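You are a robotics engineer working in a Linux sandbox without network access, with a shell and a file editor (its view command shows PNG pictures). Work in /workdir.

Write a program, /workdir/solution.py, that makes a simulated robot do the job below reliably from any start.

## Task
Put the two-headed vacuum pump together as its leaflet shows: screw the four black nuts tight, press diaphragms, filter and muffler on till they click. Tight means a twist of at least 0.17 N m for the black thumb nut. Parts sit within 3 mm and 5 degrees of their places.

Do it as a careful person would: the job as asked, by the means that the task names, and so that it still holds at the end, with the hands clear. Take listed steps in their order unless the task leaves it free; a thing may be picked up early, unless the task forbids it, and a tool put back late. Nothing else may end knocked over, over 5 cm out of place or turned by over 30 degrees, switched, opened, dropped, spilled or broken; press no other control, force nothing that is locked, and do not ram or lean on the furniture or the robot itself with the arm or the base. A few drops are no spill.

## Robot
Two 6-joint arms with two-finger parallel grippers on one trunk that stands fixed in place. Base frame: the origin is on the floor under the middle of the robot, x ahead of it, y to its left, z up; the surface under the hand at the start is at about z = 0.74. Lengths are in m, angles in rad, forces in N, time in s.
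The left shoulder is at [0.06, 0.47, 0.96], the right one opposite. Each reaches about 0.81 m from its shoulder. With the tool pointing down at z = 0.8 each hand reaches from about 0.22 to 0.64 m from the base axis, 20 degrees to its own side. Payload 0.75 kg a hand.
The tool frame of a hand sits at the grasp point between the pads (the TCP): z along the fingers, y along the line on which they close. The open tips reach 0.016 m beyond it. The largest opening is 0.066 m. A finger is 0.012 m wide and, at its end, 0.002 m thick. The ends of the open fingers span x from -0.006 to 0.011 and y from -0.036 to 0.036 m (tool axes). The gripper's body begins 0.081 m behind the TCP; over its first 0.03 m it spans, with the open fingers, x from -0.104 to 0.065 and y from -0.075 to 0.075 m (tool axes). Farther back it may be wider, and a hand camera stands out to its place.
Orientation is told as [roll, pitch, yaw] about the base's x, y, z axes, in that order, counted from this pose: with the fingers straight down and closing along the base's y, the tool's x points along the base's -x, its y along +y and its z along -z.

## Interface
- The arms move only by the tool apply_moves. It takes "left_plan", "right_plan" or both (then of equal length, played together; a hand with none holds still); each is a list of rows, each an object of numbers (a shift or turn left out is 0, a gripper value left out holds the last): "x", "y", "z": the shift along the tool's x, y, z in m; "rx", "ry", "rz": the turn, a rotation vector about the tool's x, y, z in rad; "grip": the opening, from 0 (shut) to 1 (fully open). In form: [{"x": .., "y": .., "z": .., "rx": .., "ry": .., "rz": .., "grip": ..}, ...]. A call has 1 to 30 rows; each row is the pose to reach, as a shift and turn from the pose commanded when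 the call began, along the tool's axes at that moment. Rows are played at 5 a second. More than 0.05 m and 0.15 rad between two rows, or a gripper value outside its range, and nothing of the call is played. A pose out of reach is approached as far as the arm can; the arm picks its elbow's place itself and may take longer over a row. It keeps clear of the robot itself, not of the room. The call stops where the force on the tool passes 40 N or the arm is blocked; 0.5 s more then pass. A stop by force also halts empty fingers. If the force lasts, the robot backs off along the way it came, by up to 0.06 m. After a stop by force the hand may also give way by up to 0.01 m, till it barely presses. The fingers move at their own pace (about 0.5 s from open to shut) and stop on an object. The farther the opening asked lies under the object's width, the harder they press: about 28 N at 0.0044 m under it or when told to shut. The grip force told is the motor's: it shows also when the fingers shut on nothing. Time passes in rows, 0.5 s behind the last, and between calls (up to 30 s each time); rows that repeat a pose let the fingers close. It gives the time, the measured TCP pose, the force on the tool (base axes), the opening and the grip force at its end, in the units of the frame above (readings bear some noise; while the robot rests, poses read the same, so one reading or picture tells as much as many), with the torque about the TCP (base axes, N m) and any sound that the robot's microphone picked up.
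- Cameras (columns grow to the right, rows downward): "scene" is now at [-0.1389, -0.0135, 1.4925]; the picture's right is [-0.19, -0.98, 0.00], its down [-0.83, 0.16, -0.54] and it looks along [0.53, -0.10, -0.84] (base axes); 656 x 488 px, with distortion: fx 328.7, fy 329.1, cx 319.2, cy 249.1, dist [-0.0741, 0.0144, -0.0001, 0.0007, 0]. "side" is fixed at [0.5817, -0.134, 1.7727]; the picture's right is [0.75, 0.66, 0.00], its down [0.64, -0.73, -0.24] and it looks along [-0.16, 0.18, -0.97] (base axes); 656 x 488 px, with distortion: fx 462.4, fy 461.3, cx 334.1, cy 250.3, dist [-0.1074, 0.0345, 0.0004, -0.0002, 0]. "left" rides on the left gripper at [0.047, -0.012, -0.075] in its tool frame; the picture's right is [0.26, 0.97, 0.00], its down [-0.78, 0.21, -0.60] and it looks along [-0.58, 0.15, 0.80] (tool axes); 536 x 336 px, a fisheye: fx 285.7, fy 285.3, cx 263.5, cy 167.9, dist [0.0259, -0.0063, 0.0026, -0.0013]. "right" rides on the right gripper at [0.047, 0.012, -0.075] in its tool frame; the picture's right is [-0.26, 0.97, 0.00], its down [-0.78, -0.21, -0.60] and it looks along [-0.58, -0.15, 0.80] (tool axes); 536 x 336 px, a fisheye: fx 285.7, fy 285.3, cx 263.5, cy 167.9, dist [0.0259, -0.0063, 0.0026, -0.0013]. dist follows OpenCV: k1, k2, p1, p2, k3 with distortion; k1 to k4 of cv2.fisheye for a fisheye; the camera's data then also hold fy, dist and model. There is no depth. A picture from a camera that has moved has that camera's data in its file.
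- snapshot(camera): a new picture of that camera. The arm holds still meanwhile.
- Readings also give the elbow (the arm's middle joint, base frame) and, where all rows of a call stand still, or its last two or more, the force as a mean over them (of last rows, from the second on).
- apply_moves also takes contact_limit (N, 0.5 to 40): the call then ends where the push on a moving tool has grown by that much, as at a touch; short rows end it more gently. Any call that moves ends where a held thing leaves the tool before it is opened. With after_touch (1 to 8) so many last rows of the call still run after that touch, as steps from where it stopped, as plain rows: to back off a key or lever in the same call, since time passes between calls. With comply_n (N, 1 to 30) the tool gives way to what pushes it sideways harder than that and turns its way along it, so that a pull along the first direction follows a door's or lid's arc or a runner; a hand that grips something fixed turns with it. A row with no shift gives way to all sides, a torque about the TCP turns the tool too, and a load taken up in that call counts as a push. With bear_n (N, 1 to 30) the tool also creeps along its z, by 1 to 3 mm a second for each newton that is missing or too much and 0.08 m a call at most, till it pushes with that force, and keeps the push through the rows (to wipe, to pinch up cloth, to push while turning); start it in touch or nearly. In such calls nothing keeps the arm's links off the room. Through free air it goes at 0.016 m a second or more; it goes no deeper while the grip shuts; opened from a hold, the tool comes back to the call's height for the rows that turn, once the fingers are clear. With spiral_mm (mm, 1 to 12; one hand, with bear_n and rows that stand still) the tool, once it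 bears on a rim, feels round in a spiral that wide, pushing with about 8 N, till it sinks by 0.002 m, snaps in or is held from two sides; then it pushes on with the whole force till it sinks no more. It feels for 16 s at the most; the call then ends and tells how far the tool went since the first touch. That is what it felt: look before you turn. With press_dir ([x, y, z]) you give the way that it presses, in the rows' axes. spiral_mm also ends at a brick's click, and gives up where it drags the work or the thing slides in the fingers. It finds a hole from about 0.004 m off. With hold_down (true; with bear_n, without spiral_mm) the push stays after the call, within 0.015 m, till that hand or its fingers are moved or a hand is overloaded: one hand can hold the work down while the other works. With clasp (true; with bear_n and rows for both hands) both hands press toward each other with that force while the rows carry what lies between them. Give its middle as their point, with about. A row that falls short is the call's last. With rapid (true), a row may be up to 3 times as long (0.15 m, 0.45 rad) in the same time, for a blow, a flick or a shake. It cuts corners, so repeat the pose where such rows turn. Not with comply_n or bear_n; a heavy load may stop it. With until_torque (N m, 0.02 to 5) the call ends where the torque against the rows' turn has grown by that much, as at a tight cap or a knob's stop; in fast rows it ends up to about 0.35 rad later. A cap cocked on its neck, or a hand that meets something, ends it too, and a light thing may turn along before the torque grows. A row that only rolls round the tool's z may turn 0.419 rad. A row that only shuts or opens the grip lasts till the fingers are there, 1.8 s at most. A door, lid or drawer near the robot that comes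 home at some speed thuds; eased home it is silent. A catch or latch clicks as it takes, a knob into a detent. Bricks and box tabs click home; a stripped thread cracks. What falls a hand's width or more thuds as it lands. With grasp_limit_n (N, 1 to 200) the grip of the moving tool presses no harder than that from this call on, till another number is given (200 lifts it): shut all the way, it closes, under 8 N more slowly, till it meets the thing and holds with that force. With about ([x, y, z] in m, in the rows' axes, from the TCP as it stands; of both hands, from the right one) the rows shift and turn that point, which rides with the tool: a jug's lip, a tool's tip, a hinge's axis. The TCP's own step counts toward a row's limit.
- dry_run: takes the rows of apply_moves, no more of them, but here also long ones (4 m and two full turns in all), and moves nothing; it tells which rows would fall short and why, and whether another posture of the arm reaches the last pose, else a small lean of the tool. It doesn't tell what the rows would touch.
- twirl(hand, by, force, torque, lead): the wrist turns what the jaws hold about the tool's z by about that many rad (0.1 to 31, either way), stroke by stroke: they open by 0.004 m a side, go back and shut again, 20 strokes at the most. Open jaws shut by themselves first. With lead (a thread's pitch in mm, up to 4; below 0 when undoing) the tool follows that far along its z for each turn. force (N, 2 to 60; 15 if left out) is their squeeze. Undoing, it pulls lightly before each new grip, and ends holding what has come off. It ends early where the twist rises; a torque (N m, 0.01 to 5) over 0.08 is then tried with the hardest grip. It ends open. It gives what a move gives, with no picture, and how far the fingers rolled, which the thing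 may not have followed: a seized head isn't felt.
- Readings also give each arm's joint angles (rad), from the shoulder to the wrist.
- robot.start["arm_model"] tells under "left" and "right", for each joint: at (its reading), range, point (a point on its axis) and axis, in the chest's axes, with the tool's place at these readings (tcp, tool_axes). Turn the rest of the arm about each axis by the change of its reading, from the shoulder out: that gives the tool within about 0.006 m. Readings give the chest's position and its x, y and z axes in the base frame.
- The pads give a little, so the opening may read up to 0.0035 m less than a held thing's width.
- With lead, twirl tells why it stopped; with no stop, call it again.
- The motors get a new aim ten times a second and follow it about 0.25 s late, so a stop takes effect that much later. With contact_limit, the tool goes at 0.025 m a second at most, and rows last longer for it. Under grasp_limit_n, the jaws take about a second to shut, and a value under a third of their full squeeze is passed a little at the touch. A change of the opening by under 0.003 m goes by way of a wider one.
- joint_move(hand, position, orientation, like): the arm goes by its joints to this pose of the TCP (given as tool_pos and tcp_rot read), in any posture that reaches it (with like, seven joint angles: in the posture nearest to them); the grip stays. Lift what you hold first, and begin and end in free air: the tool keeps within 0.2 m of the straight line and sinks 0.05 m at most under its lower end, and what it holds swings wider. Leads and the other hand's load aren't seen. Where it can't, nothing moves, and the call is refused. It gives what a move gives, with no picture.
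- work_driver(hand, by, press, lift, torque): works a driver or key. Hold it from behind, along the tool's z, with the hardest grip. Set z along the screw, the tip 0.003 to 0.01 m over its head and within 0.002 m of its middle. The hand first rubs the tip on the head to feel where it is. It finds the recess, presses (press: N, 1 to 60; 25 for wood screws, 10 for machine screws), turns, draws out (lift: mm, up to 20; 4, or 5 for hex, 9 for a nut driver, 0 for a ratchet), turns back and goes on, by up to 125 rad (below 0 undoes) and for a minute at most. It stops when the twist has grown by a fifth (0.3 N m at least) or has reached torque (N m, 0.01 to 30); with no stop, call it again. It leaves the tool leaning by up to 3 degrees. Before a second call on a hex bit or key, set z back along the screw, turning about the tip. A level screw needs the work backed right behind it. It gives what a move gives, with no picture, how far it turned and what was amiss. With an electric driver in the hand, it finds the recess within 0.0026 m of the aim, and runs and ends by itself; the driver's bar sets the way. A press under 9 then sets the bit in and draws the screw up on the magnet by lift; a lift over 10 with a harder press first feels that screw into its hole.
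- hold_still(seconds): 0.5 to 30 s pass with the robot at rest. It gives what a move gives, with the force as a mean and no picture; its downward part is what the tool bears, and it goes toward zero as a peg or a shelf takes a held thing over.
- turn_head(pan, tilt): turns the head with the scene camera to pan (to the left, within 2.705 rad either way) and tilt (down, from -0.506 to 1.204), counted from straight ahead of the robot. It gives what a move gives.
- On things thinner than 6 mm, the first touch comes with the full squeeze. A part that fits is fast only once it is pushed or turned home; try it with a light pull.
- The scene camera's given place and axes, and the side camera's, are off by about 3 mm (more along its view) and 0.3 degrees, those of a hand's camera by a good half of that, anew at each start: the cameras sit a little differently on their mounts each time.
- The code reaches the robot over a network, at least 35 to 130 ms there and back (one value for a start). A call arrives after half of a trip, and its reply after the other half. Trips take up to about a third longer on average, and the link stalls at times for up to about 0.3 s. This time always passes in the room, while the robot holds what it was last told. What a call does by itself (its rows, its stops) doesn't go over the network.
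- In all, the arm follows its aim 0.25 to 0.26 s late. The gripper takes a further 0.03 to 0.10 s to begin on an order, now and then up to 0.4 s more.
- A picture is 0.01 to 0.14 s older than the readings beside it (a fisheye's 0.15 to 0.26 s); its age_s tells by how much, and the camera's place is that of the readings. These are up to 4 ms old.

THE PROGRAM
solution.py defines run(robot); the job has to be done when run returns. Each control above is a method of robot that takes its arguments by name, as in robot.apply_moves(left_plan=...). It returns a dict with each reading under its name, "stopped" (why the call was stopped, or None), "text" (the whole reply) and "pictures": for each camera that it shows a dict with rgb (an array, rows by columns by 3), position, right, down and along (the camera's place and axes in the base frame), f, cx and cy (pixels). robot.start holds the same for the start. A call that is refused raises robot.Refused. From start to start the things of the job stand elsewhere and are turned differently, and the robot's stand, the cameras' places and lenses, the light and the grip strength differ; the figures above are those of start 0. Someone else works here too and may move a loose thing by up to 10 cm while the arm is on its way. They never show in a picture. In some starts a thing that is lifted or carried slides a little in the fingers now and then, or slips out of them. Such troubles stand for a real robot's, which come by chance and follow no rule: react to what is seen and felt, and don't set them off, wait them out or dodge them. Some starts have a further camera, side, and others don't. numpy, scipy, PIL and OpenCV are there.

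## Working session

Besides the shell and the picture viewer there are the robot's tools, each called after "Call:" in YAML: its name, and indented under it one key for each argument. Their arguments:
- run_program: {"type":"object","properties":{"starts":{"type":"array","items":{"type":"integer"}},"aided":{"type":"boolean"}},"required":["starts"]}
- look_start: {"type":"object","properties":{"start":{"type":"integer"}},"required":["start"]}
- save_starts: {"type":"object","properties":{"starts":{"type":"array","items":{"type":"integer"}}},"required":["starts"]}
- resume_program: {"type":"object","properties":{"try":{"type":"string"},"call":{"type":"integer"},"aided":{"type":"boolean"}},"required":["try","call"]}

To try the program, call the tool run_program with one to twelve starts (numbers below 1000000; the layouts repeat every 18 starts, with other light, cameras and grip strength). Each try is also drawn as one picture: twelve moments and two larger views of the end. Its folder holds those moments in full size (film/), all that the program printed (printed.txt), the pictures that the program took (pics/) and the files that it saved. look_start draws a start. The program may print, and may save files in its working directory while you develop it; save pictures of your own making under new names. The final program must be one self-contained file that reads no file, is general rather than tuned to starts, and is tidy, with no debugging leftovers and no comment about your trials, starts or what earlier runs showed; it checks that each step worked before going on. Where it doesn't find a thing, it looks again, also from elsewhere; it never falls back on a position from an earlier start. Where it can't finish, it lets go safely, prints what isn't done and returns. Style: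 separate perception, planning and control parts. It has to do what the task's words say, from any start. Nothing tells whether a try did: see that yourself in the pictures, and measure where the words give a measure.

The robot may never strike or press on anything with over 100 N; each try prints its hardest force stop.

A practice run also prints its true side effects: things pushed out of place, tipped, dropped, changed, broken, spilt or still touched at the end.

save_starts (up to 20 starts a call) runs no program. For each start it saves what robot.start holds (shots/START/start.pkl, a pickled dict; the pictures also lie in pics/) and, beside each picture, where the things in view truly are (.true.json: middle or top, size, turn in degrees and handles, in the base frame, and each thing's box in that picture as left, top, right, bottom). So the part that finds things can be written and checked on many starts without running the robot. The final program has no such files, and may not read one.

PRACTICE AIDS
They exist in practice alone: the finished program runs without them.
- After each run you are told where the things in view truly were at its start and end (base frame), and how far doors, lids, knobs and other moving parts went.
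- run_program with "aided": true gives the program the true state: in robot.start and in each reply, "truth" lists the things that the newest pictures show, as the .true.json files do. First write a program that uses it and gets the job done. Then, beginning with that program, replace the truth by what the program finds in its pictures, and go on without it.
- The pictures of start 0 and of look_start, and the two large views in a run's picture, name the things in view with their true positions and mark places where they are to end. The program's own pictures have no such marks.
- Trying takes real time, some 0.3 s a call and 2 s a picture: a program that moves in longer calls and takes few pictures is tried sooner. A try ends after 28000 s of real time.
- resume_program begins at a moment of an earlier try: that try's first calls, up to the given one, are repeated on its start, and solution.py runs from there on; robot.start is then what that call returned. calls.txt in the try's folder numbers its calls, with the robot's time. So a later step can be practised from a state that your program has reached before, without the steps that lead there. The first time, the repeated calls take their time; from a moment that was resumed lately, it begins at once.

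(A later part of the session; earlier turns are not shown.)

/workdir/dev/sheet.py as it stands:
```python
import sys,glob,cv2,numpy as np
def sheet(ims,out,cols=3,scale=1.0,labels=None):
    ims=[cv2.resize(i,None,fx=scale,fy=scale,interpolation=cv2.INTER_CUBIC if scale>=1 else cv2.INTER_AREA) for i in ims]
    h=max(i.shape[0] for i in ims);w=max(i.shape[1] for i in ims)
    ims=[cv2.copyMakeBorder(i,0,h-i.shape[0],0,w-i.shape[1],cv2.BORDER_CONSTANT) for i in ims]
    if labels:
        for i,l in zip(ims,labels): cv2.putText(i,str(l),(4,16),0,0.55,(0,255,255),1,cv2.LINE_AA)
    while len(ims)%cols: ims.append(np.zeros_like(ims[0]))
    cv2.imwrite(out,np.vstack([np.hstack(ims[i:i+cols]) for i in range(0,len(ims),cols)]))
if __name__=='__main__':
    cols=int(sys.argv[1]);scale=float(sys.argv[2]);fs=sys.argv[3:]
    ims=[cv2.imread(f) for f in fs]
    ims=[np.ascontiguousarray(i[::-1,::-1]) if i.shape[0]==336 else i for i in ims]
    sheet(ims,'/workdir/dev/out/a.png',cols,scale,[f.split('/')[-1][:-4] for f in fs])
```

```bash
cd /workdir; cat src/d_perception.py
```

```text
# ======================================================================
# Perception
# ======================================================================

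GUESSED = np.array([8 * MM, 8 * MM, 0, 0, 0, 0.15])
FINGER_BLADE = np.array([[9, 0, 16.5], [-1, 0, 16.3], [9, 1.5, 16.3], [-20.5, 5, -43], [22, 5, -34.5],
                         [21, 24.5, -41.5], [-21, 22, -45], [-23, 9, -76], [-22, 22, -75]]) * MM
FINGER_KNUCKLE = np.array([[16.5, 5, -32.5], [18.5, 24, -34], [21, 5.5, -40], [25.5, 28.5, -42], [23.5, 6, -46.5],
                           [28, 26, -50.5], [17, 7, -69], [21, 24, -74], [-20, 7, -75], [-20, 22, -75]]) * MM
FINGER_EDGES = (((-2.4, 0.3, 11.7), (-15.6, 3.7, -27.3), (-1, 0, 0), 20),
                ((9.4, 2.3, 13.7), (15.4, 12.1, -13.5), (1, 0, 0), 16),
                ((1.0, 0.0, 16.2), (8.0, 0.2, 16.7), (0, 0, 1), 4))


def finger_mask(lens, mount, opening, size, margin):
    """The pixels of a hand's picture that its fingers cover."""
    mask = np.zeros(size, np.uint8)
    share = np.linspace(0, 1, 5)[:, None, None]
    for corners in (FINGER_BLADE, FINGER_KNUCKLE):
        i, j = np.triu_indices(len(corners), 1)
        points = (corners[i] * share + corners[j] * (1 - share)).reshape(-1, 3) + [0, opening / 2, 0]
        for side in (1, -1):
            pixels = lens.project(mount.inv(points * [1, side, 1]))
            cv2.fillConvexPoly(mask, cv2.convexHull(np.round(pixels).astype(np.int32)), 1)
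    return cv2.dilate(mask, cv2.getStructuringElement(cv2.MORPH_ELLIPSE, (2 * margin + 1,) * 2)) > 0


def sample(image, pixels):
    """The image's values at these pixels, interpolated."""
    shape = pixels.shape[:-1]
    flat = pixels.reshape(-1, 2).astype(np.float32)
    count = len(flat)
    flat = np.vstack([flat, np.zeros((-count % 1024, 2), np.float32)]).reshape(-1, 1024, 2)
    values = cv2.remap(image, flat, None, cv2.INTER_LINEAR, borderMode=cv2.BORDER_REPLICATE)
    return values.reshape(-1, *image.shape[2:])[:count].reshape(shape + image.shape[2:])


def find_mount(pictures, mount, opening):
    """Where a hand's camera truly sits on the tool, from the outline of the dark, open fingers in its pictures."""
    lens = Lens(pictures[0])
    points, along, outward = np.hstack([
        (np.linspace(a, b, n) * MM + [0, opening / 2, 0], [np.subtract(b, a)] * n, [out] * n) * np.array([1, side, 1])
        for a, b, out, n in FINGER_EDGES for side in (1, -1)])
    images = [cv2.GaussianBlur(picture["rgb"].max(2).astype(np.float32), (0, 0), 0.8) for picture in pictures]
    for width, step, gap in ((7 * MM, 1 * MM, 3.0), (1 * MM, 0.2 * MM, 1.2)):
        pixels, ahead, outside = [lens.project(mount.inv(points + 1e-4 * unit(d))) for d in (0 * along, along, outward)]
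        normal = unit(ahead - pixels)[:, ::-1] * [1, -1]
        normal *= gap * np.sign(np.sum((outside - pixels) * normal, 1, keepdims=True))
        shifts = grid(*[(width, step)] * 3)
        pixels = lens.project(mount.inv(points - shifts[:, None]))
        score = sum(np.clip(sample(image, pixels + normal) - sample(image, pixels - normal), 0, 70).sum(1)
                    for image in images)
        mount = mount.shifted(shifts[score.argmax()])
    return mount


TONES = ("mat", "dark", "red", "blue", "sky", "brass", "light")
CHROMA = np.array([[0.274, 0.397], [0.335, 0.347], [0.56, 0.23], [0.19, 0.32], [0.18, 0.37], [0.45, 0.39]])
MAT, DARK, LIGHT = map(TONES.index, ("mat", "dark", "light"))
KIN = np.array([TONES.index({"light": "dark", "sky": "blue"}.get(name, name)) for name in TONES])


def tones_of(rgb):
    """Sorts balanced colours into the tones, by their shares of red and green and by their brightness."""
    total = rgb.sum(-1) + 1e-3
    tone = np.linalg.norm(rgb[..., None, :2] / total[..., None, None] - CHROMA, axis=-1).argmin(-1)
    tone[(tone == MAT) & (total < 210)] = DARK
    tone[(tone == DARK) & (total > 570)] = LIGHT
    return tone


class Body:
    """A frame with a pose in its parent (or in the room). spread is the covariance that the last fit left."""

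    def __init__(self, pose, parent=None):
        self.pose, self.parent, self.spread = pose, parent, np.zeros((6, 6))

    @property
    def place(self):
        return self.pose if self.parent is None else self.parent.place @ self.pose

    @property
    def lineage(self):
        return [self] + (self.parent.lineage if self.parent else [])

    def attach(self, parent):
        self.pose, self.parent = (parent.place.inv @ self.place if parent else self.place), parent

    def pixel_motion(self, motion, points):
        """How pixels move with this body's three shifts and three turns, given how they move with its points."""
        axes = self.parent.place.R if self.parent else np.eye(3)
        return np.concatenate([motion @ axes, np.cross((points - self.place.p)[:, None], motion) @ axes], -1)


class Camera(Body):
    """A camera. Its gain makes the green mat in the given picture come out in the mat's own colour."""

    def __init__(self, picture, pose, parent=None):
        super().__init__(pose, parent)
        rgb = picture["rgb"].reshape(-1, 3).astype(float)
        green = (rgb[:, 1] > 1.2 * rgb[:, 0]) & (rgb[:, 1] > 0.98 * rgb[:, 2]) & (rgb[:, 1] > 50)
        self.gain = PAINT["mat"] / np.median(rgb[green], 0) if green.mean() > 0.01 else np.ones(3)


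class Item(Body):
    """A part. edges and support tell how many of its edge points were last in view, and the share confirmed."""

    def __init__(self, kind, pose, parent=None):
        super().__init__(pose, parent)
        self.kind, self.shape = kind, kind.shape
        self.edges, self.support = 0, 0.0

    def slack(self, sigma):
        """How freely a fit may move it, from one sigma of each shift and turn."""
        return np.diag(sigma * np.r_[[1] * 5, self.kind.period > 0])


class View:
    """A picture, its camera, and the pixels that are blind."""

    def __init__(self, picture, camera, blind=None):
        self.rgb = picture["rgb"].astype(np.float32)
        self.smooth = cv2.GaussianBlur(self.rgb, (0, 0), 0.6)
        self.tones = tones_of(self.smooth * camera.gain)
        self.lens, self.camera = Lens(picture), camera
        self.clear = np.zeros(self.rgb.shape[:2], bool)
        self.clear[2:-2, 2:-2] = True
        if blind is not None:
            self.clear &= ~blind

    @property
    def eye(self):
        return self.camera.place.p

    def project(self, points):
        return self.lens.project(self.camera.place.inv(points))

    def rays(self, pixels):
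        return self.lens.rays(pixels) @ self.camera.place.R.T

    def index(self, pixels):
        x, y = np.round(pixels[..., 0]).astype(int), np.round(pixels[..., 1]).astype(int)
        return np.clip(y, 0, self.clear.shape[0] - 1), np.clip(x, 0, self.clear.shape[1] - 1)

    def shows(self, pixels):
        return self.clear[self.index(pixels)]

    def on_plane(self, pixels, height):
        rays, eye = self.rays(pixels), self.eye
        return eye + rays * ((height - eye[2]) / np.minimum(rays[..., 2], -0.05))[..., None]


def cast_scene(eye, items, rays, chord=0.0):
    """For rays from eye: the depth of the first hit, the item hit and the colour to expect."""
    depth, owner = np.full(len(rays), np.inf), np.full(len(rays), -1)
    colour = np.tile(PAINT["mat"], (len(rays), 1))
    for index, item in enumerate(items):
        pose = item.place
        towards = pose(item.shape.middle) - eye
        near = np.flatnonzero(towards @ towards - (rays @ towards) ** 2 < item.shape.radius ** 2)
        if len(near):
            d, which, face = item.shape.cast(pose.inv(eye), rays[near] @ pose.R, chord)
            first = d < depth[near]
            hit = near[first]
            depth[hit], owner[hit] = d[first], index
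            colour[hit] = item.shape.colours[which[first], face[first]]
    return depth, owner, colour


class Edges:
    """The points on the items' edges that the view should show, and the change of colour across each."""

    def __init__(self, view, items, pitch=4.0):
        eye = view.eye
        points, tangents, owner = [np.zeros((0, 3))], [np.zeros((0, 3))], [np.zeros(0, int)]
        for index, item in enumerate(items):
            pose = item.place
            spacing = pitch * np.linalg.norm(pose(item.shape.middle) - eye) / view.lens.focal[0]
            p, t = item.shape.outline(pose.inv(eye), spacing)
            points.append(pose(p))
            tangents.append(t @ pose.R.T)
            owner.append(np.full(len(p), index))
        points, tangents, owner = np.vstack(points), np.vstack(tangents), np.concatenate(owner)
        pixels = view.project(points)
        ahead = unit(points - eye) @ view.camera.place.R[:, 2] > 0.3
        keep = np.flatnonzero(view.shows(pixels) & ahead)
        reach = np.linalg.norm(points[keep] - eye, axis=1)
        keep = keep[cast_scene(eye, items, unit(points[keep] - eye), 0.05 * MM)[0] > reach - 0.6 * MM]
        self.view, self.points, self.owner, self.pixels = view, points[keep], owner[keep], pixels[keep]
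        self.along = unit(view.project(self.points + tangents[keep] * 1e-4) - self.pixels)
        self.normal = self.along[:, ::-1] * [1, -1]
        self.change = np.zeros((len(keep), 3))
        if len(keep):
            beside = np.vstack([self.pixels + 1.2 * self.normal, self.pixels - 1.2 * self.normal])
            colour = cast_scene(eye, items, view.rays(beside))[2]
            self.change = colour[:len(keep)] - colour[len(keep):]

    def keep(self, chosen):
        for name in ("points", "owner", "pixels", "along", "normal", "change"):
            setattr(self, name, getattr(self, name)[chosen])

    def strength(self, gradient):
        """How well colour gradients (point, candidate, rgb) across the edges agree with the expected change."""
        size = np.linalg.norm(self.change, axis=1)[:, None]
        signed = np.einsum("nkc,nc->nk", gradient, unit(self.change))
        plain = np.linalg.norm(gradient, axis=-1)
        return np.where(size > 110, np.maximum(signed, 0), np.maximum(signed, 0.7 * plain))

    def match(self, width):
        """The offset along each normal to the likeliest edge in the picture, and its weight."""
        if not len(self.owner):
            return np.zeros(0), np.zeros(0)
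        steps = np.arange(-width - 1.0, width + 1.01, 0.5)
        line = self.pixels[:, None] + steps[None, :, None] * self.normal[:, None]
        profile = sum(sample(self.view.smooth, line + s * self.along[:, None]) for s in (-1.0, 0.0, 1.0)) / 3
        strength = self.strength(profile[:, 2:] - profile[:, :-2])
        left, mid, right, offsets = strength[:, :-2], strength[:, 1:-1], strength[:, 2:], steps[2:-2]
        peak = (mid >= left) & (mid > right) & (mid > 3.0) & self.view.shows(line[:, 2:-2])
        score = peak * np.sqrt(np.minimum(mid, 60)) * np.exp(-(offsets / width) ** 2)
        rows, best = np.arange(len(score)), score.argmax(1)
        left, mid, right = left[rows, best], mid[rows, best], right[rows, best]
        offset = offsets[best] + 0.25 * (left - right) / np.minimum(left - 2 * mid + right, -1e-6)
        found = score[rows, best] > 0
        return np.where(found, offset, 0.0), found * np.minimum(mid / 20, 1.0)

    def motion(self, items, bodies):
        """How each pixel moves as each body moves: (point, 2, body, 6)."""
        view = self.view
        slope = np.stack([view.project(self.points + d) - self.pixels for d in np.eye(3) * 1e-5], -1) / 1e-5
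        result = np.zeros((len(self.owner), 2, len(bodies), 6))
        for index, body in enumerate(bodies):
            sign = (np.array([body in item.lineage for item in items], int) - (body in view.camera.lineage))[self.owner]
            own = sign != 0
            result[own, :, index] = body.pixel_motion(slope[own], self.points[own]) * sign[own, None, None]
        return result


def fit(view, items, slacks, searches=(6, 3, 2)):
    """Adjusts bodies till the items' edges agree with the picture.

    slacks gives, for each body that may move, a square root of the covariance of its pose.
    searches: how many pixels to either side an edge is sought, round by round.
    """
    bodies, roots = list(slacks), np.array(list(slacks.values()))
    starts, state = [body.pose for body in bodies], np.zeros(6 * len(bodies))
    for search in searches:
        edges = Edges(view, items)
        offset, weight = edges.match(search)
        slope = np.einsum("nu,nubk->nbk", edges.normal, edges.motion(items, bodies))
        slope = np.einsum("nbk,bkj->nbj", slope, roots).reshape(len(offset), len(state))
        step = np.zeros(len(state))
        for width in np.geomspace(search * 0.7, max(0.5, search * 0.2), 5):
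            w = weight / (1 + ((offset - slope @ step) / width) ** 2) ** 2
            spread = np.linalg.inv(slope.T @ (slope * w[:, None]) + np.eye(len(state)))
            step = spread @ (slope.T @ (w * offset) - state)
        state += step
        for index, (body, root) in enumerate(zip(bodies, roots)):
            own = slice(6 * index, 6 * index + 6)
            body.pose, body.spread = starts[index].moved(root @ state[own]), root @ spread[own, own] @ root.T
    confirmed = (weight > 0.2) & (np.abs(offset - slope @ step) < 1.0)
    for index, item in enumerate(items):
        item.edges = int((edges.owner == index).sum())
        item.support = confirmed[edges.owner == index].mean() if item.edges else 0.0


def scan(view, items, body, steps):
    """Tries these steps on a body and keeps the one with which the edges agree best."""
    edges = Edges(view, items, 6.0)
    moving = np.flatnonzero(np.abs(edges.motion(items, [body])).sum((1, 2, 3)) > 0)
    if len(moving) < 6:
        return
    edges.keep(moving[::max(1, len(moving) // 250)])
    pixels = edges.pixels[:, None] + np.einsum("nuk,sk->nsu", edges.motion(items, [body])[:, :, 0], steps)
    soft, across = cv2.GaussianBlur(view.rgb, (0, 0), 1.3), 1.5 * edges.normal[:, None]
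    strength = edges.strength(sample(soft, pixels + across) - sample(soft, pixels - across))
    score = np.where(view.shows(pixels), np.sqrt(np.minimum(strength, 70)), 2.0).sum(0)
    body.pose = body.pose.moved(steps[score.argmax()])


def grid(*ranges):
    """All combinations of values; each range is (half its width, its step)."""
    axes = [np.arange(-round(width / step), round(width / step) + 1) * step for width, step in ranges]
    return np.stack(np.meshgrid(*axes, indexing="ij"), -1).reshape(-1, len(ranges))


def sweep_aim(view, items, body, angle):
    """Finds the aim of the camera that this body carries, when it may be off by this angle."""
    turns = grid((angle, 0.009), (angle, 0.009), (angle * 0.6, 0.035)) @ view.camera.place.R.T
    scan(view, items, body, np.hstack([np.cross(view.eye - body.pose.p, turns), turns]))


class Likeness:
    """How far a picture bears out an item's colours.

    seen: the share of it, and of the pixels round it, that should show. inside: how well it has its colours there.
    around: the share of the pixels round it that don't have its tone.
    """

    def __init__(self, view, item, items):
        self.seen = self.inside = self.around = 0.0
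        shape, eye, size = item.shape, view.eye, np.array(view.clear.shape[::-1])
        if unit(item.place(shape.middle) - eye) @ view.camera.place.R[:, 2] < 0.5:
            return
        corners = view.project(item.place(shape.middle + grid(*[(1, 1)] * 3) * (shape.high - shape.low) / 2))
        low, high = np.maximum(corners.min(0), -80), np.minimum(corners.max(0), size + 80)
        if np.any(high <= low):
            return
        step = int(np.sqrt(np.prod(high - low) / 2500)) + 1
        lattice = np.stack(np.meshgrid(*[np.arange(int(a) - 4 * step, b + 4 * step, step) for a, b in zip(low, high)]))
        pixels = lattice.reshape(2, -1).T
        rays = view.rays(pixels)
        depth, _, colour = cast_scene(eye, [item], rays)
        free = view.shows(pixels) & (cast_scene(eye, [i for i in items if i is not item], rays)[0] >= depth)
        own = np.isfinite(depth)
        near, far = [cv2.dilate(own.reshape(lattice.shape[1:]).astype(np.uint8), np.ones((n, n))).ravel() > 0
                     for n in (3, 7)]
        if np.sum(own & free) * step ** 2 >= 25:
            found, expected, ring = KIN[view.tones[view.index(pixels)]], KIN[tones_of(colour)], far & ~near
            self.seen = np.mean(free[own | ring])
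            self.inside = np.mean(np.where(found == expected, 1.0, 0.4 * (found != MAT))[own & free])
            self.around = 1 - np.sum(found[ring & free] == KIN[TONES.index(item.kind.tone)]) / (np.sum(ring & free) + 1)

    @property
    def merit(self):
        return self.inside * self.around


def patches(view, chosen, height):
    """The patches of the chosen pixels, laid out at a height: (middle, length, heading) of each."""
    mask = cv2.morphologyEx(chosen.astype(np.uint8), cv2.MORPH_OPEN, np.ones((2, 2)))
    contours, tree = cv2.findContours(mask, cv2.RETR_CCOMP, cv2.CHAIN_APPROX_NONE)
    found = []
    for number, contour in enumerate(contours):
        if len(contour) > 7 and tree[0, number, 3] < 0:
            middle, sides, angle = cv2.minAreaRect(view.on_plane(contour[:, 0] - 0.5, height)[:, :2].astype(np.float32))
            found.append((np.array(middle), max(sides), np.radians(angle + 90 * (sides[1] > sides[0]))))
    return found


def unexplained(view, items):
    """The pixels that show neither the mat nor a known item."""
    strange, covered = (view.tones != MAT) & view.clear, np.zeros(view.clear.shape, np.uint8)
    rows, columns = np.nonzero(strange)
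    if len(rows):
        covered[rows, columns] = cast_scene(view.eye, items, view.rays(np.column_stack([columns, rows])))[1] >= 0
    return strange & ~cv2.dilate(covered, np.ones((5, 5))).astype(bool)


def guesses(view, kind, strange):
    """Poses at which a part of this kind may be lying."""
    def toned(name):
        return patches(view, strange & (view.tones == TONES.index(name)), TABLE + kind.mark)

    if kind is DRIVE:
        reds, blues = [[middle for middle, length, _ in toned(name) if 0.02 < length < 0.1] for name in ("red", "blue")]
        return [level([*(red + blue) / 2, TABLE], np.arctan2(red[0] - blue[0], blue[1] - red[1])) @ Pose([0.05, 0, 0])
                for red in reds for blue in blues if abs(np.linalg.norm(red - blue) - 2 * BLOCK_Y * MM) < 0.02]
    size, height = np.max((kind.shape.high - kind.shape.low)[:2]), kind.shape.high[2]
    found = toned(kind.tone) + patches(view, strange, TABLE + min(kind.mark, height / 2))
    return [level([*middle, TABLE], heading + kind.across + extra) for middle, length, heading in found
            for extra in ((0, np.pi) if kind.period > np.pi else (0,))
            if 0.45 * size < length < 1.25 * size + 2.5 * height]


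def detect(view, kind, poses, items):
    """The part of this kind that the picture shows best near one of these poses, or None."""
    best, best_merit = None, 0.0
    for pose in poses:
        item = Item(kind, pose)
        close = [other for other in items if np.linalg.norm(other.place.p - pose.p) < 0.3]
        if Likeness(view, item, close).merit < 0.45:
            continue
        fit(view, close + [item], {item: item.slack(GUESSED)}, (5, 3, 2, 2))
        like = Likeness(view, item, close)
        merit = like.merit + 0.2 * item.support
        if like.seen > 0.7 and like.inside > 0.62 and like.around > 0.8 and item.support > 0.6 and merit > best_merit:
            best, best_merit = item, merit
    return best
```

```bash
cd /workdir; cat src/e_planning.py src/f_control.py
```

```text
# ======================================================================
# Planning
# ======================================================================

JOINTS = [0, 1, 3, 4, 5, 6]
WRIST_TO_TCP = 0.2
EASY_REACH, FULL_REACH = 0.575, 0.592
TIP = np.array([6.0, 0.0, 16.0]) * MM


class ArmModel:
    """An arm's kinematics, and a running estimate of how far its tool truly lies from where it is read.

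    That offset is taken as linear in errors of the joints, of the tool's mount and of the base, and in sag;
    a last term holds what is left, and fades as the hand moves on.
    """
    LEFTOVER = np.array([0.7 * MM] * 3 + [0.004] * 3)

    def __init__(self, start, side):
        model, chest = start["arm_model"][side], np.array(start["chest position"])
        self.zero, self.limits = np.array(model["at"])[JOINTS], np.array(model["range"])[JOINTS]
        self.points, self.axes = np.array(model["point"])[JOINTS] + chest, unit(np.array(model["axis"])[JOINTS])
        self.home = Pose(model["tcp"] + chest, orthonormal(np.array(model["tool_axes"]).T))
        self.shoulder = self.points[1]
        sigma = np.r_[[0.04] * 6, [0.03] * 4, [3 * MM] * 3, [0.01] * 3, [4 * MM] * 3, [0.01] * 3, self.LEFTOVER]
        self.errors, self.doubt = np.zeros(len(sigma)), np.diag(sigma ** 2)
        for q in ([0.3, 0.8, 0.8, 0, 1.1, 0], [0.8, 0.5, 1.2, 0, 1.4, 0.7], [0.8, 0.9, 0.7, 0, 1.0, 0]):
            shift = self.terms(*self.forward(np.array(q)))[:3]
            gain = self.doubt @ shift.T @ np.linalg.inv(shift @ self.doubt @ shift.T + np.eye(3) * (9 * MM) ** 2)
            self.doubt -= gain @ shift @ self.doubt

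    def forward(self, q):
        """The tool's pose as it would be read, and the Jacobian."""
        R, t, axes, points = np.eye(3), np.zeros(3), np.empty((6, 3)), np.empty((6, 3))
        for i, (axis, point) in enumerate(zip(self.axes, self.points)):
            axes[i], points[i] = R @ axis, R @ point + t
            R = R @ turn(axis * (q[i] - self.zero[i]))
            t = points[i] - R @ point
        pose = Pose(t, R) @ self.home
        return pose, np.vstack([np.cross(axes, pose.p - points).T, axes.T])

    @staticmethod
    def terms(pose, jacobian):
        sag = jacobian[:, 1:5] * jacobian[2, 1:5] * [1, 1, 4, 4]
        return np.hstack([jacobian, sag, np.kron(np.eye(2), pose.R), np.eye(6), np.eye(6)])

    def offset(self, q):
        """The step from the read pose to the true one, and its covariance."""
        terms = self.terms(*self.forward(q))
        return terms @ self.errors, terms @ self.doubt @ terms.T

    def learn(self, q, offset, spread):
        """Takes over what a picture has told of the offset."""
        terms = self.terms(*self.forward(q))
        before = terms @ self.doubt @ terms.T
        gain = self.doubt @ terms.T @ np.linalg.inv(before)
        self.errors = self.errors + gain @ (offset - terms @ self.errors)
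        self.doubt = self.doubt - gain @ (before - spread) @ gain.T

    def fade(self, travel):
        kept = np.r_[np.ones(len(self.errors) - 6), [np.exp(-travel / 0.12)] * 6]
        self.errors = self.errors * kept
        self.doubt = self.doubt * np.outer(kept, kept)
        self.doubt[-6:, -6:] += np.diag((1 - kept[-6:] ** 2) * self.LEFTOVER ** 2 + (0.12 * self.LEFTOVER) ** 2)

    def heading(self, point):
        return np.arctan2(point[1] - self.shoulder[1], point[0] - self.shoulder[0])

    def stretch(self, pose):
        return np.linalg.norm(pose.p - WRIST_TO_TCP * pose.R[:, 2] - self.shoulder)

    def solve(self, target, guess=None, true=True):
        """The joint readings that put the tool at this pose (true, or as read), or None."""
        if self.stretch(target) > 0.63:
            return None
        if guess is None:
            swing = (self.heading(target.p) - self.heading(self.home.p)) * self.axes[0, 2]
            guess = [self.zero[0] + swing, 0.7, 1.0, 0.0, 1.1, 0.0]
        q = np.array(guess, float)
        for _ in range(25):
            pose, jacobian = self.forward(q)
            miss = (pose.moved(self.terms(pose, jacobian) @ self.errors) if true else pose).step_to(target)
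            if np.abs(miss).max() < 2e-5:
                q[5] = wrap(q[5])
                return q if np.all((q > self.limits[:, 0] + 0.05) & (q < self.limits[:, 1] - 0.05)) else None
            step = np.linalg.solve(jacobian.T @ jacobian + 1e-6 * np.eye(6), jacobian.T @ miss)
            q += step * min(1.0, 0.5 / np.abs(step).max())
            q[2] = max(q[2], 0.35)
        return None

    def strain(self, target):
        """A cost for how awkward this pose is to the arm; infinite out of reach."""
        q = self.solve(target)
        if q is None:
            return np.inf
        stretch = self.stretch(self.forward(q)[0])
        if stretch > FULL_REACH or q[4] < 0.25:
            return np.inf
        return (max(0.0, stretch - EASY_REACH) / 0.01) ** 2 + (max(0.0, 0.6 - q[4]) / 0.2) ** 2


def box_points(x, y, z, pitch):
    """Points over the faces of a box (mm)."""
    cells = np.stack(np.meshgrid(*[np.linspace(a, b, int((b - a) / pitch) + 2) for a, b in (x, y, z)]), -1)
    cells = cells.reshape(-1, 3)
    return cells[np.any((cells == cells.min(0)) | (cells == cells.max(0)), 1)] * MM


def finger_points():
    slices = []
    for back in np.r_[0:36:3, 36:97:6]:
        x = (-6 - 0.3 * back, 6 + 0.38 * back) if back < 70 else (-24, 26)
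        slices.append(box_points(x, (0, min(28, 3 + 0.4 * back)), (16 - back, 16 - back), 4))
    return np.unique(np.vstack(slices), axis=0)


FINGER = finger_points()
HAND_BODY = np.vstack([box_points((-22, 22), (-75, 75), (-106, -81), 8), box_points((44, 66), (-24, 24), (-97, -77), 8),
                       box_points((-48, 22), (-22, 22), (-160, -106), 14),
                       box_points((-104, -60), (-22, 22), (-150, -105), 12)])


def crowding(tool, opening, obstacles, table):
    """A cost for how near the hand comes to other things; infinite where it would touch one."""
    finger = FINGER + [0, opening / 2, 0]
    fingers = np.vstack([finger, finger * [1, -1, 1]])
    ends = fingers[:, 2] > 3 * MM
    cost = 0.0
    for points, least in ((fingers[ends], 0.8 * MM), (fingers[~ends], 2.5 * MM), (HAND_BODY, 6 * MM)):
        points = tool(points)
        gaps = [points[:, 2].min() - table] if least > 5 * MM else []
        for item in obstacles:
            local = item.place.inv(points)
            near = np.all((local > item.shape.low - 0.015) & (local < item.shape.high + 0.015), 1)
            if near.any():
                gaps.append(item.shape.distance(local[near]).min())
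        for gap in gaps:
            cost += np.inf if gap < least else (max(0.0, least + 6 * MM - gap) / (3 * MM)) ** 2
    return cost


def grip_pose(kind, tilt, heading):
    """The tool's pose in the frame of a part that it holds, leaning by tilt and pointing along heading."""
    R = turn([0, -tilt, 0]) @ TOOL_DOWN
    over_axis = R @ (TIP * [0.8 * min(1.0, tilt / 0.5), 1, 1])
    return level((0, 0, 0), heading) @ Pose([-over_axis[0], 0, kind.tips - (R @ TIP)[2]], R)


def open_width(kind):
    return min(0.066, kind.width + 14 * MM)


def backed_off(tool, distance):
    """The pose from which the hand comes to this one: above it and a little behind."""
    return tool.shifted(distance * unit(UP - tool.R[:, 2]))


def headings(kind, model, pose):
    """The headings (in the part's frame) along which the hand may hold a part that stands at this pose."""
    ahead = wrap(model.heading(pose.p) - pose.yaw)
    if not kind.period:
        return ahead + np.radians(np.arange(-72, 73, 12))
    return [h for h in (kind.across, kind.across - np.pi) if abs(wrap(h - ahead)) < 2.0]


def grip_options(model, kind, pose, tilt, obstacles, table, rise):
    """(cost, heading) for each way to hold a part at this pose, with room to lift it by rise."""
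    options = []
    for heading in headings(kind, model, pose):
        tool = pose @ grip_pose(kind, tilt, heading)
        cost = 0.6 * wrap(heading + pose.yaw - model.heading(pose.p)) ** 2 + model.strain(tool.shifted(rise * UP))
        for part_cost in (lambda: model.strain(tool), lambda: crowding(tool, open_width(kind), obstacles, table),
                          lambda: crowding(backed_off(tool, 0.015), open_width(kind), obstacles, table)):
            if np.isfinite(cost):
                cost += part_cost()
        if np.isfinite(cost):
            options.append((cost, heading))
    return options


class Transfer:
    """One carry: the tool's pose in the part's frame, and the pose at which the part is let go."""

    def __init__(self, cost, grip, goal):
        self.cost, self.grip, self.goal = cost, grip, goal


def plan_transfer(model, item, goal, obstacles, table, rise):
    """The best way for an arm to carry an item to a goal, or None."""
    kind, best = item.kind, None
    for tilt in np.radians(np.arange(8, 49, 4)):
        lean_cost = (tilt / 0.25) ** 2
        if best and best.cost < lean_cost:
            break
        takes = grip_options(model, kind, item.place, tilt, obstacles, table, 0.03)
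        gives = grip_options(model, kind, goal, tilt, obstacles, table, rise) if takes else []
        for take_cost, take in takes:
            for give_cost, give in gives:
                cost = lean_cost + take_cost + give_cost
                if (not kind.period or abs(wrap(give - take, kind.period)) < 1e-6) and (not best or cost < best.cost):
                    best = Transfer(cost, grip_pose(kind, tilt, take), goal @ level((0, 0, 0), give - take))
    return best

# ======================================================================
# Control
# ======================================================================

FULL_OPENING = 0.066
ROW_TIME = 0.2
STIFFNESS = np.array([90.0, 170.0, 350.0, 20.0, 50.0, 15.0])


def eased(rows):
    """Shares of a move, row by row, with a soft start and end."""
    s = np.arange(1, rows + 1) / rows
    return s * s * (3 - 2 * s)


class Arm:
    """Moves one arm. Its joints stick and sag, so each is told to go farther by the lag that it shows."""

    def __init__(self, robot, side):
        self.robot, self.side = robot, side
        self.model = ArmModel(robot.start, side)
        self.tool, self.reading = Body(Pose()), None
        self.trim, self.push = np.zeros((2, 6)), np.zeros(6)
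        self.take_in(robot.start)
        self.camera = Body(self.reading.inv @ camera_pose(robot.start["pictures"][side]), parent=self.tool)
        self.order, self.adrift = self.q + self.lag(self.q).mean(0), True

    def take_in(self, reply):
        """Updates what is known of the arm from a reply."""
        value = {name: reply[f"{self.side}_{name}"] for name in
                 ("tool_pos", "tcp_rot", "joint angles", "grip_width", "force", "wrist_torque")}
        reading = Pose(value["tool_pos"], Rotation.from_euler("xyz", value["tcp_rot"]).as_matrix() @ TOOL_DOWN)
        q = np.array(value["joint angles"])[JOINTS]
        pose, jacobian = self.model.forward(q)
        weight = np.array([3.0] * 3 + [1e-3] * 3) / np.array([1e-3] * 3 + [1e-3] * 3)
        slope = jacobian * weight[:, None]
        self.q = q + np.linalg.solve(slope.T @ slope + np.eye(6), slope.T @ (pose.step_to(reading) * weight))
        if self.reading is not None:
            self.model.fade(span(self.reading, reading))
        self.reading, self.opening, self.reply = reading, value["grip_width"], reply
        self.wrench = np.r_[value["force"], value["wrist_torque"]]
        self.tool.pose = reading.moved(self.model.offset(self.q)[0])

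    def lag(self, q):
        """By how much the order leads each joint as it turns down (first row) and up (second row)."""
        lever = abs(self.model.forward(q)[1][2, 1])
        return self.trim + 1e-3 * np.array([[-2.0, -17 - 54 * lever, -14.0, -2.0, -3.0, -2.0],
                                            [2.3, 5 - 17 * lever, -1.0, 2.5, 2.0, 2.0]])

    def play(self, orders, opening=None, **options):
        """Sends joint orders, one a row, as tool moves. Returns whether they were played to their end."""
        poses = [self.model.forward(self.order)[0]]
        rows = [self.order]
        for order in orders:
            pose = self.model.forward(order)[0]
            step = poses[-1].step_to(pose)
            count = int(max(np.linalg.norm(step[:3]) / 0.045, np.linalg.norm(step[3:]) / 0.13)) + 1
            between = list(np.linspace(rows[-1], order, count + 1)[1:-1])
            poses += [self.model.forward(q)[0] for q in between] + [pose]
            rows += between + [order]
        for first in range(0, len(rows) - 1, 30):
            plan = []
            for pose in poses[first + 1:first + 31]:
                local = poses[first].inv @ pose
                plan.append(dict(zip(("x", "y", "z", "rx", "ry", "rz"), np.r_[local.p, turn_vector(local.R)].tolist())))
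                if opening is not None:
                    plan[-1]["grip"] = float(np.clip(opening / FULL_OPENING, 0, 1))
            self.take_in(self.robot.apply_moves(**{self.side + "_plan": plan}, **options))
            self.order = rows[first + len(plan)]
            if self.reply["stopped"]:
                self.order, self.push, self.adrift = self.q + self.lag(self.q).mean(0), np.zeros(6), True
                return False
        return True

    def follow(self, path, free=True, lead_in=0, rest=0, push=None, **options):
        """Takes the joints along a path of readings; with push, they are told to go farther by so much."""
        low, high = self.lag(self.q)
        share = np.clip((self.order - self.push - self.q - low) / (high - low), 0, 1)
        orders, before = [], self.q
        if lead_in:
            share = np.clip(share + (path[len(path) // 3] - before) / 0.7e-3, 0, 1)
            orders = [before + low + share * (high - low) + self.push] * lead_in
        pushes = np.linspace(self.push, np.zeros(6) if push is None else push, len(path) + 1)[1:]
        for q, self.push in zip(path, pushes):
            share = np.clip(share + (q - before) / 0.7e-3, 0, 1)
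            low, high = self.lag(q)
            orders.append(q + low + share * (high - low) + self.push)
            before = q
        done = self.play(orders + orders[-1:] * rest, **options)
        if done and free and not self.adrift:
            self.trim += 0.15 * np.clip(path[-1] - self.q, -0.005, 0.005) * np.array([share == 0, share == 1])
        return done

    def joints_for(self, pose, near=None):
        q = self.model.solve(pose, self.q if near is None else near)
        if q is None:
            raise Trouble("a pose is out of reach")
        return q

    def glide(self, target, speed=0.08, **options):
        """Moves the tool along a straight line to a true pose."""
        start, goal = self.model.forward(self.q)[0], self.joints_for(target)
        step = start.step_to(self.model.forward(goal)[0])
        path = [self.q]
        for s in eased(int(span(self.tool.pose, target) / (speed * ROW_TIME)) + 1):
            q = self.model.solve(start.moved(s * step), path[-1], true=False)
            path.append(self.q + s * (goal - self.q) if q is None else q)
        return self.follow(path[1:], **options)

    def trace(self, poses, **options):
        """Moves the tool through these true poses, one a row."""
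        path = [self.q]
        for pose in poses:
            path.append(self.joints_for(pose, path[-1]))
        return self.follow(path[1:], **options)

    def swing(self, target, **options):
        """Moves by the joints, through free air."""
        goal = self.joints_for(target)
        rows = max(np.linalg.norm(target.p - self.tool.pose.p) / 0.028, np.abs(goal - self.q).max() / 0.1)
        done = self.follow([self.q + s * (goal - self.q) for s in eased(int(rows) + 2)], free=False, **options)
        if self.adrift:
            self.anchor(goal)
        return done

    def anchor(self, q):
        """Gives the arm an absolute order, so that it is known again what the next rows start from."""
        pose = self.model.forward(q)[0]
        angles = Rotation.from_matrix(pose.R @ TOOL_DOWN).as_euler("xyz")
        self.take_in(self.robot.joint_move(hand=self.side, position=pose.p.tolist(), orientation=angles.tolist(),
                                           like=np.insert(q, 2, 0.0).tolist()))
        self.order, self.push, self.adrift = q, np.zeros(6), False

    def miss(self, target, focus):
        """The step that would bring the tool to the target, taken at the point focus (in the tool's frame)."""
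        return np.r_[target(focus) - self.tool.pose(focus), self.tool.pose.step_to(target)[3:]]

    def settle(self, target, tolerance, focus=TIP * [0, 1, 1], tries=3):
        """Corrects the pose in small steps, by the light joints where they can do it."""
        for _ in range(tries):
            miss = self.miss(target, focus)
            if np.all(np.abs(miss) < tolerance):
                return True
            jacobian = self.model.forward(self.q)[1]
            jacobian[:3] += np.cross(jacobian[3:].T, self.tool.pose.R @ focus).T
            slope = jacobian / tolerance[:, None]
            for free in ([0, 3, 4, 5], [0, 1, 3, 4, 5], range(6)):
                step = np.zeros(6)
                step[free] = np.linalg.solve(slope[:, free].T @ slope[:, free] + np.eye(len(free)) / 0.03 ** 2,
                                             slope[:, free].T @ (miss / tolerance))
                if np.abs(miss / tolerance - slope @ step).max() < 0.6:
                    break
            if not self.follow([self.q + step], rest=1):
                break
        return bool(np.all(np.abs(self.miss(target, focus)) < tolerance))

    def yielding(self, wrench):
        """How much farther the joints must be told to go to press with this force and torque."""
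        return self.model.forward(self.q)[1].T @ wrench / STIFFNESS

    def grip(self, opening, **options):
        self.play([self.order], opening, **options)

    def view(self):
        picture = self.robot.snapshot(camera=self.side)["pictures"][self.side]
        self.tool.loosen(np.linalg.cholesky(self.model.offset(self.q)[1]))
        blind = finger_mask(Lens(picture), self.camera.pose, self.opening, picture["rgb"].shape[:2], 7)
        return View(picture, self.camera, blind)

    def learn(self):
        """Keeps what the last fit has told of the tool's true pose."""
        self.model.learn(self.q, self.reading.step_to(self.tool.pose), self.tool.spread)
        self.tool.loosen(np.zeros(6))
```

```bash
cd /workdir; cat src/g_job.py dev/devlog.py dev/x3.py dev/tools.py dev/base.py
```

```text
# ======================================================================
# The job
# ======================================================================

LYING = np.array([2 * MM, 2 * MM, 0, 0, 0, 0.035])
HELD = np.array([1.5 * MM, 1.0 * MM, 1.5 * MM, 0.015, 0.04, 0.015])
SEATED = np.array([0.4 * MM, 0.4 * MM, 1.0 * MM, 0, 0, 0.005])
ROUGH = np.array([1.5 * MM, 1.5 * MM, 1.5 * MM, 0.03, 0.03, 0.03])
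FINE = np.array([0.6 * MM, 0.6 * MM, 2.0 * MM, 0.025, 0.025, 0.01])


def slack_for(kind, slack):
    return slack * np.r_[[1] * 5, kind.period > 0]


class Job:
    def __init__(self, robot):
        self.robot = robot
        self.arms = {side: Arm(robot, side) for side in ("left", "right")}
        self.items, self.drive, self.table = [], None, 0.74

    def others(self, item):
        return [other for other in self.items if other is not item]

    def look(self, *arms, searches=(6, 3, 2), sweep=0.0):
        views = [arm.view() for arm in arms]
        if sweep:
            sweep_aim(views[0], self.items, arms[0].tool, sweep)
        fit(views, self.items, searches)
        for arm in arms:
            arm.learn()
        return views

    def clear_height(self, arm):
        hang = [arm.tool.pose.p[2] - item.place.p[2] for item in self.items if item.parent is arm.tool]
        top = max(item.place.p[2] + item.shape.high[2] for item in self.items if item.parent is not arm.tool)
        return top + 0.02 + max(hang + [0.02])

    def travel(self, arm, target, opening=None):
        """Up, across and down to a pose."""
        height = self.clear_height(arm)

        def above(pose):
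            rise = max(0.0, height - pose.p[2])
            return pose.shifted(rise * UP - 0.25 * rise * unit(pose.R[:, 2] * [1, 1, 0]))

        if arm.tool.pose.p[2] < height - 0.01:
            arm.glide(above(arm.tool.pose), 0.12, free=False)
        arm.swing(above(target), opening=opening, rest=int(target.p[2] >= height))
        if target.p[2] < height:
            arm.glide(target, 0.1, rest=1)

    def park(self, arm):
        side = np.sign(arm.model.shoulder[1])
        self.travel(arm, Pose([0.3, side * 0.34, self.table + 0.26], TOOL_DOWN), FULL_OPENING)

    def calibrate(self, arm):
        centre = self.drive.pose.p
        for number, (back, height, swing, tilt) in enumerate(((0.17, 0.2, 0.0, 0.1), (0.11, 0.15, -0.5, 0.4),
                                                              (0.11, 0.15, 0.5, 0.4))):
            R = about_z(arm.model.heading(centre) + swing)
            self.travel(arm, Pose(centre + R @ [-back, 0, height], R @ turn([0, -tilt, 0]) @ TOOL_DOWN))
            self.look(arm, searches=(10, 6, 3, 2), sweep=0.04 if number else 0.12)

    def pick(self, arm, item, grip):
        kind = item.kind
        self.travel(arm, backed_off(item.place @ grip, 0.04), open_width(kind))
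        self.look(arm, searches=(10, 6, 3, 2))
        arm.glide(backed_off(item.place @ grip, 0.014), 0.05, rest=1)
        self.look(arm)
        arm.glide((item.place @ grip).shifted(3 * MM * UP), 0.04, lead_in=1)
        arm.settle(item.place @ grip, ROUGH)
        self.look(arm)
        arm.grip(0.0)
        item.attach(arm.tool, HELD)
        arm.glide(arm.tool.pose.shifted(0.03 * UP), 0.06, lead_in=1, rest=1)
        self.look(arm)

    def enter(self, arm, item, goal, mouth):
        """Brings a held part over its pins and lowers it till it has passed their ends, mouth above the goal."""
        def tool_at(height):
            return goal.shifted(height * UP) @ item.pose.inv

        self.travel(arm, tool_at(mouth + 0.012))
        for _ in range(6):
            self.look(arm)
            arm.glide(tool_at(mouth + 4 * MM), 0.03, lead_in=1, rest=1)
            self.look(arm, searches=(4, 2))
            arm.settle(tool_at(mouth + 3 * MM), FINE, item.pose.p)
            arm.glide(tool_at(mouth - 7 * MM), 0.015, free=False, lead_in=1, rest=1)
            self.look(arm, searches=(4, 2))
            if item.place.p[2] - goal.p[2] < mouth - 2.5 * MM:
                return True
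            arm.glide(tool_at(mouth + 9 * MM), 0.04, free=False, lead_in=1, rest=1)
        return False

    def release(self, arm, item, goal):
        arm.follow([arm.q] * 2, free=False)
        arm.grip(open_width(item.kind))
        item.attach(self.drive, slack_for(item.kind, SEATED))
        item.pose = self.drive.pose.inv @ goal
        arm.glide(backed_off(arm.tool.pose, 0.04), 0.06, free=False, lead_in=1, rest=1)
        self.look(arm)

class Spy:
    """counts calls, keeps replies"""
    def __init__(s,robot): s._r=robot; s.start=robot.start; s.Refused=robot.Refused; s.n=0; s.truth=None; s.t=0; s.log=[]
    def __getattr__(s,name):
        f=getattr(s._r,name)
        def call(**kw):
            r=f(**kw)
            if name!='snapshot':
                s.n+=1; s.t=r['time_s']
                ex=[l for l in r['text'].split('\n') if l and not l.startswith(('time_s','left_','right_','chest','head','left joints','right joints'))]
                if ex or r['stopped']: print(f'   ! call {s.n} t={s.t}',r['stopped'],ex)
            if r.get('truth'): s.truth=r['truth']
            return r
        return call
SHOT=[0]
_look=Job.look
def look(self,*arms,**kw):
    before=[a.tool.pose for a in arms]
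    views=_look(self,*arms,**kw)
    for v,a,b in zip(views,arms,before):
        cv2.imwrite(f'v{SHOT[0]:03d}.png',overlay(v,self.items,1.5)); 
        held=[i for i in self.items if i.parent is a.tool]
        print(f' look v{SHOT[0]:03d} c{self.robot.n} t{self.robot.t} {a.side[0]} jump',mm6(b.step_to(a.tool.pose)),'off',mm6(a.reading.step_to(a.tool.pose)),' '.join(f'{i.kind.name.split()[-1][:4]}{i.edges}:{i.support:.2f}' for i in self.items if i.edges>15),
              *[f'| held {mm6(np.r_[i.pose.p,0,0,0])[:3]} at {mm6(Pose().step_to(self.drive.pose.inv@i.place))} sd {mm6(np.sqrt(np.diag(i.spread)))}' for i in held],flush=True)
        SHOT[0]+=1
    return views
Job.look=look
LAGS=[]
_follow=Arm.follow
def follow(self,path,**kw):
    q0=self.q
    r=_follow(self,path,**kw)
    LAGS.append((self.side,q0,path[-1],self.order,self.q,self.wrench,self.push,kw.get('free',True),len(path),self.model.forward(self.q)[1]))
    if VERBOSE[0]: print(f'    {self.side[0]} n{len(path)} dq',((path[-1]-q0)*1e3).round(0),'miss',((path[-1]-self.q)*1e3).round(1),mm6(self.reading.step_to(self.model.forward(path[-1])[0]))[:3],'F',self.wrench,self.opening)
    return r
Arm.follow=follow
VERBOSE=[1]
def truth_items(job,T):
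    for t in T:
        if t['name'] in KINDS:
            k=KINDS[t['name']]; job.items.append(Item(k,true_pose(t),slack_for(k,LYING)*(k is not DRIVE)))
    job.drive=[i for i in job.items if i.kind is DRIVE][0]
def tell(job,name):
    T=job.robot.truth; T=T['things'] if isinstance(T,dict) else T
    print('   TRUTH',[(t['name'][-5:],t['centre'],t['foot_top_z'],t['yaw'],t['tilt']) for t in T or [] if name in t['name']])
def save(job):
    pickle.dump(LAGS,open('lags.pkl','wb'))

def run(robot):
    robot=Spy(robot); job=Job(robot); VERBOSE[0]=0
    T=robot.start['truth']; truth_items(job,T['things'] if isinstance(T,dict) else T)
    L,R=job.arms['left'],job.arms['right']
    job.park(L); job.calibrate(R)
    arm=R
    def seat(x,y,z): return job.drive.pose@level(np.array([x,y,z])*MM)
    try:
      for kind,z,top in((DIAPHRAGM,61.5,68),(PLATE,66,100),(BLUE_HEAD,76,100)):
        it=min([i for i in job.items if i.kind is kind],key=lambda i:i.pose.p[1])
        P=plan_transfer(arm.model,it,seat(0,-BLOCK_Y,z),job.others(it),0.74,0.04); print(kind.name,P.cost,180-np.degrees(P.grip.lean))
        job.pick(arm,it,P.grip); print('width',arm.opening)
        print('entered',job.enter(arm,it,P.goal,(top-z)*MM))
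        arm.glide(P.goal@it.pose.inv,0.03,free=False,push=arm.yielding(np.array([0,0,-4,0,0,0])),rest=1); job.look(arm)
        job.release(arm,it,P.goal); tell(job,kind.name); print(it.pose.p*1e3)
      it=min([i for i in job.items if i.kind is NUT],key=lambda i:i.pose.p[1])
      stud=seat(40,-BLOCK_Y,88); tilt=0.45; az=arm.model.heading(stud.p); A=0.7
      grip=grip_pose(NUT,tilt,0); it.pose=level(it.pose.p,arm.model.heading(it.pose.p))
      job.pick(arm,it,grip); print('width',arm.opening)
      def at(h,z): return level(stud.p+z*UP,az+h)
      job.travel(arm,at(A,.024)@it.pose.inv); job.look(arm)
      arm.glide(at(A,.016)@it.pose.inv,0.03,lead_in=1,rest=1); job.look(arm)
      arm.settle(at(A,.015)@it.pose.inv,FINE,it.pose.p); job.look(arm)
      def nut():
          T=robot.truth; T=T['things'] if isinstance(T,dict) else T
          return [(t['centre'],t['foot_top_z'],t['yaw'],t['tilt']) for t in T if 'nut' in t['name'] and t['centre'][2]>0.78 or 'drive' in t['name']]
      print(nut()); VERBOSE[0]=1
      arm.glide(at(A,.005)@it.pose.inv,0.015,free=False,lead_in=1,rest=1); job.look(arm); print(nut())
      print('CHECKPOINT',robot.n)
      for k in range(14):
          z=it.place.p[2]-stud.p[2]; hold=it.pose.inv
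          arm.trace([at(A-2*A*s,z-.004)@hold for s in eased(14)],free=False,rest=1); job.look(arm); print('STROKE',k,nut())
          z=it.place.p[2]-stud.p[2]
          arm.grip(0.032); it.attach(job.drive,slack_for(NUT,SEATED)); it.pose=job.drive.pose.inv@at(A,z)
          arm.trace([at(-A+2*A*s,z)@grip for s in eased(14)],free=False,rest=1); job.look(arm); print('   back',nut(),it.pose.p*1e3)
          arm.grip(0.0); it.attach(arm.tool,slack_for(NUT,HELD))
    finally: save(job)
import glob,pickle,sys,json,time,os
sys.path.insert(0,'/workdir/dev')
from sheet import sheet
np.set_printoptions(precision=2,suppress=True,linewidth=190)
def overlay(view,items,scale=1):
    im=cv2.resize(view.rgb[:,:,::-1].astype(np.uint8),None,fx=scale,fy=scale,interpolation=cv2.INTER_CUBIC)
    E=Edges(view,items)
    o,w=E.match(2)
    for p,a,b in zip(E.pixels,o,w):
        c=(0,255,255) if b>0.2 and abs(a)<1 else (255,0,255)
        cv2.circle(im,tuple(np.round(((p+.5)*scale-.5)*16).astype(int)),int(8*min(scale,2)),c,-1,cv2.LINE_AA,4)
    return np.ascontiguousarray(im[::-1,::-1]) if view.lens.fisheye else im
KINDS={k.name:k for k in (DRIVE,PLATE,BLUE_HEAD,RED_HEAD,PIPE,DIAPHRAGM,NUT,FILTER,MUFFLER)}
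def true_pose(t): return level([t['centre'][0],t['centre'][1],t['foot_top_z'][0]],np.radians(t['yaw']+90))
def mm6(v): return np.r_[v[:3]*1e3,np.degrees(v[3:])].round(1)
def start_of(n): return pickle.load(open(f'/workdir/shots/{n}/start.pkl','rb'))
def truth_of(n):
    T={}
    for f in glob.glob(f'/workdir/shots/{n}/pics/*.true.json'):
        for t in json.load(open(f))['things']: T[t['name'],tuple(t['centre'])]=t
    return list(T.values())
import glob,pickle,sys,json,time,os
sys.path.insert(0,'/workdir/dev')
for _f in sorted(glob.glob('/workdir/src/*.py')): exec(compile(open(_f).read(),_f,'exec'))
exec(compile(open('/workdir/dev/tools.py').read(),'tools.py','exec'))
```

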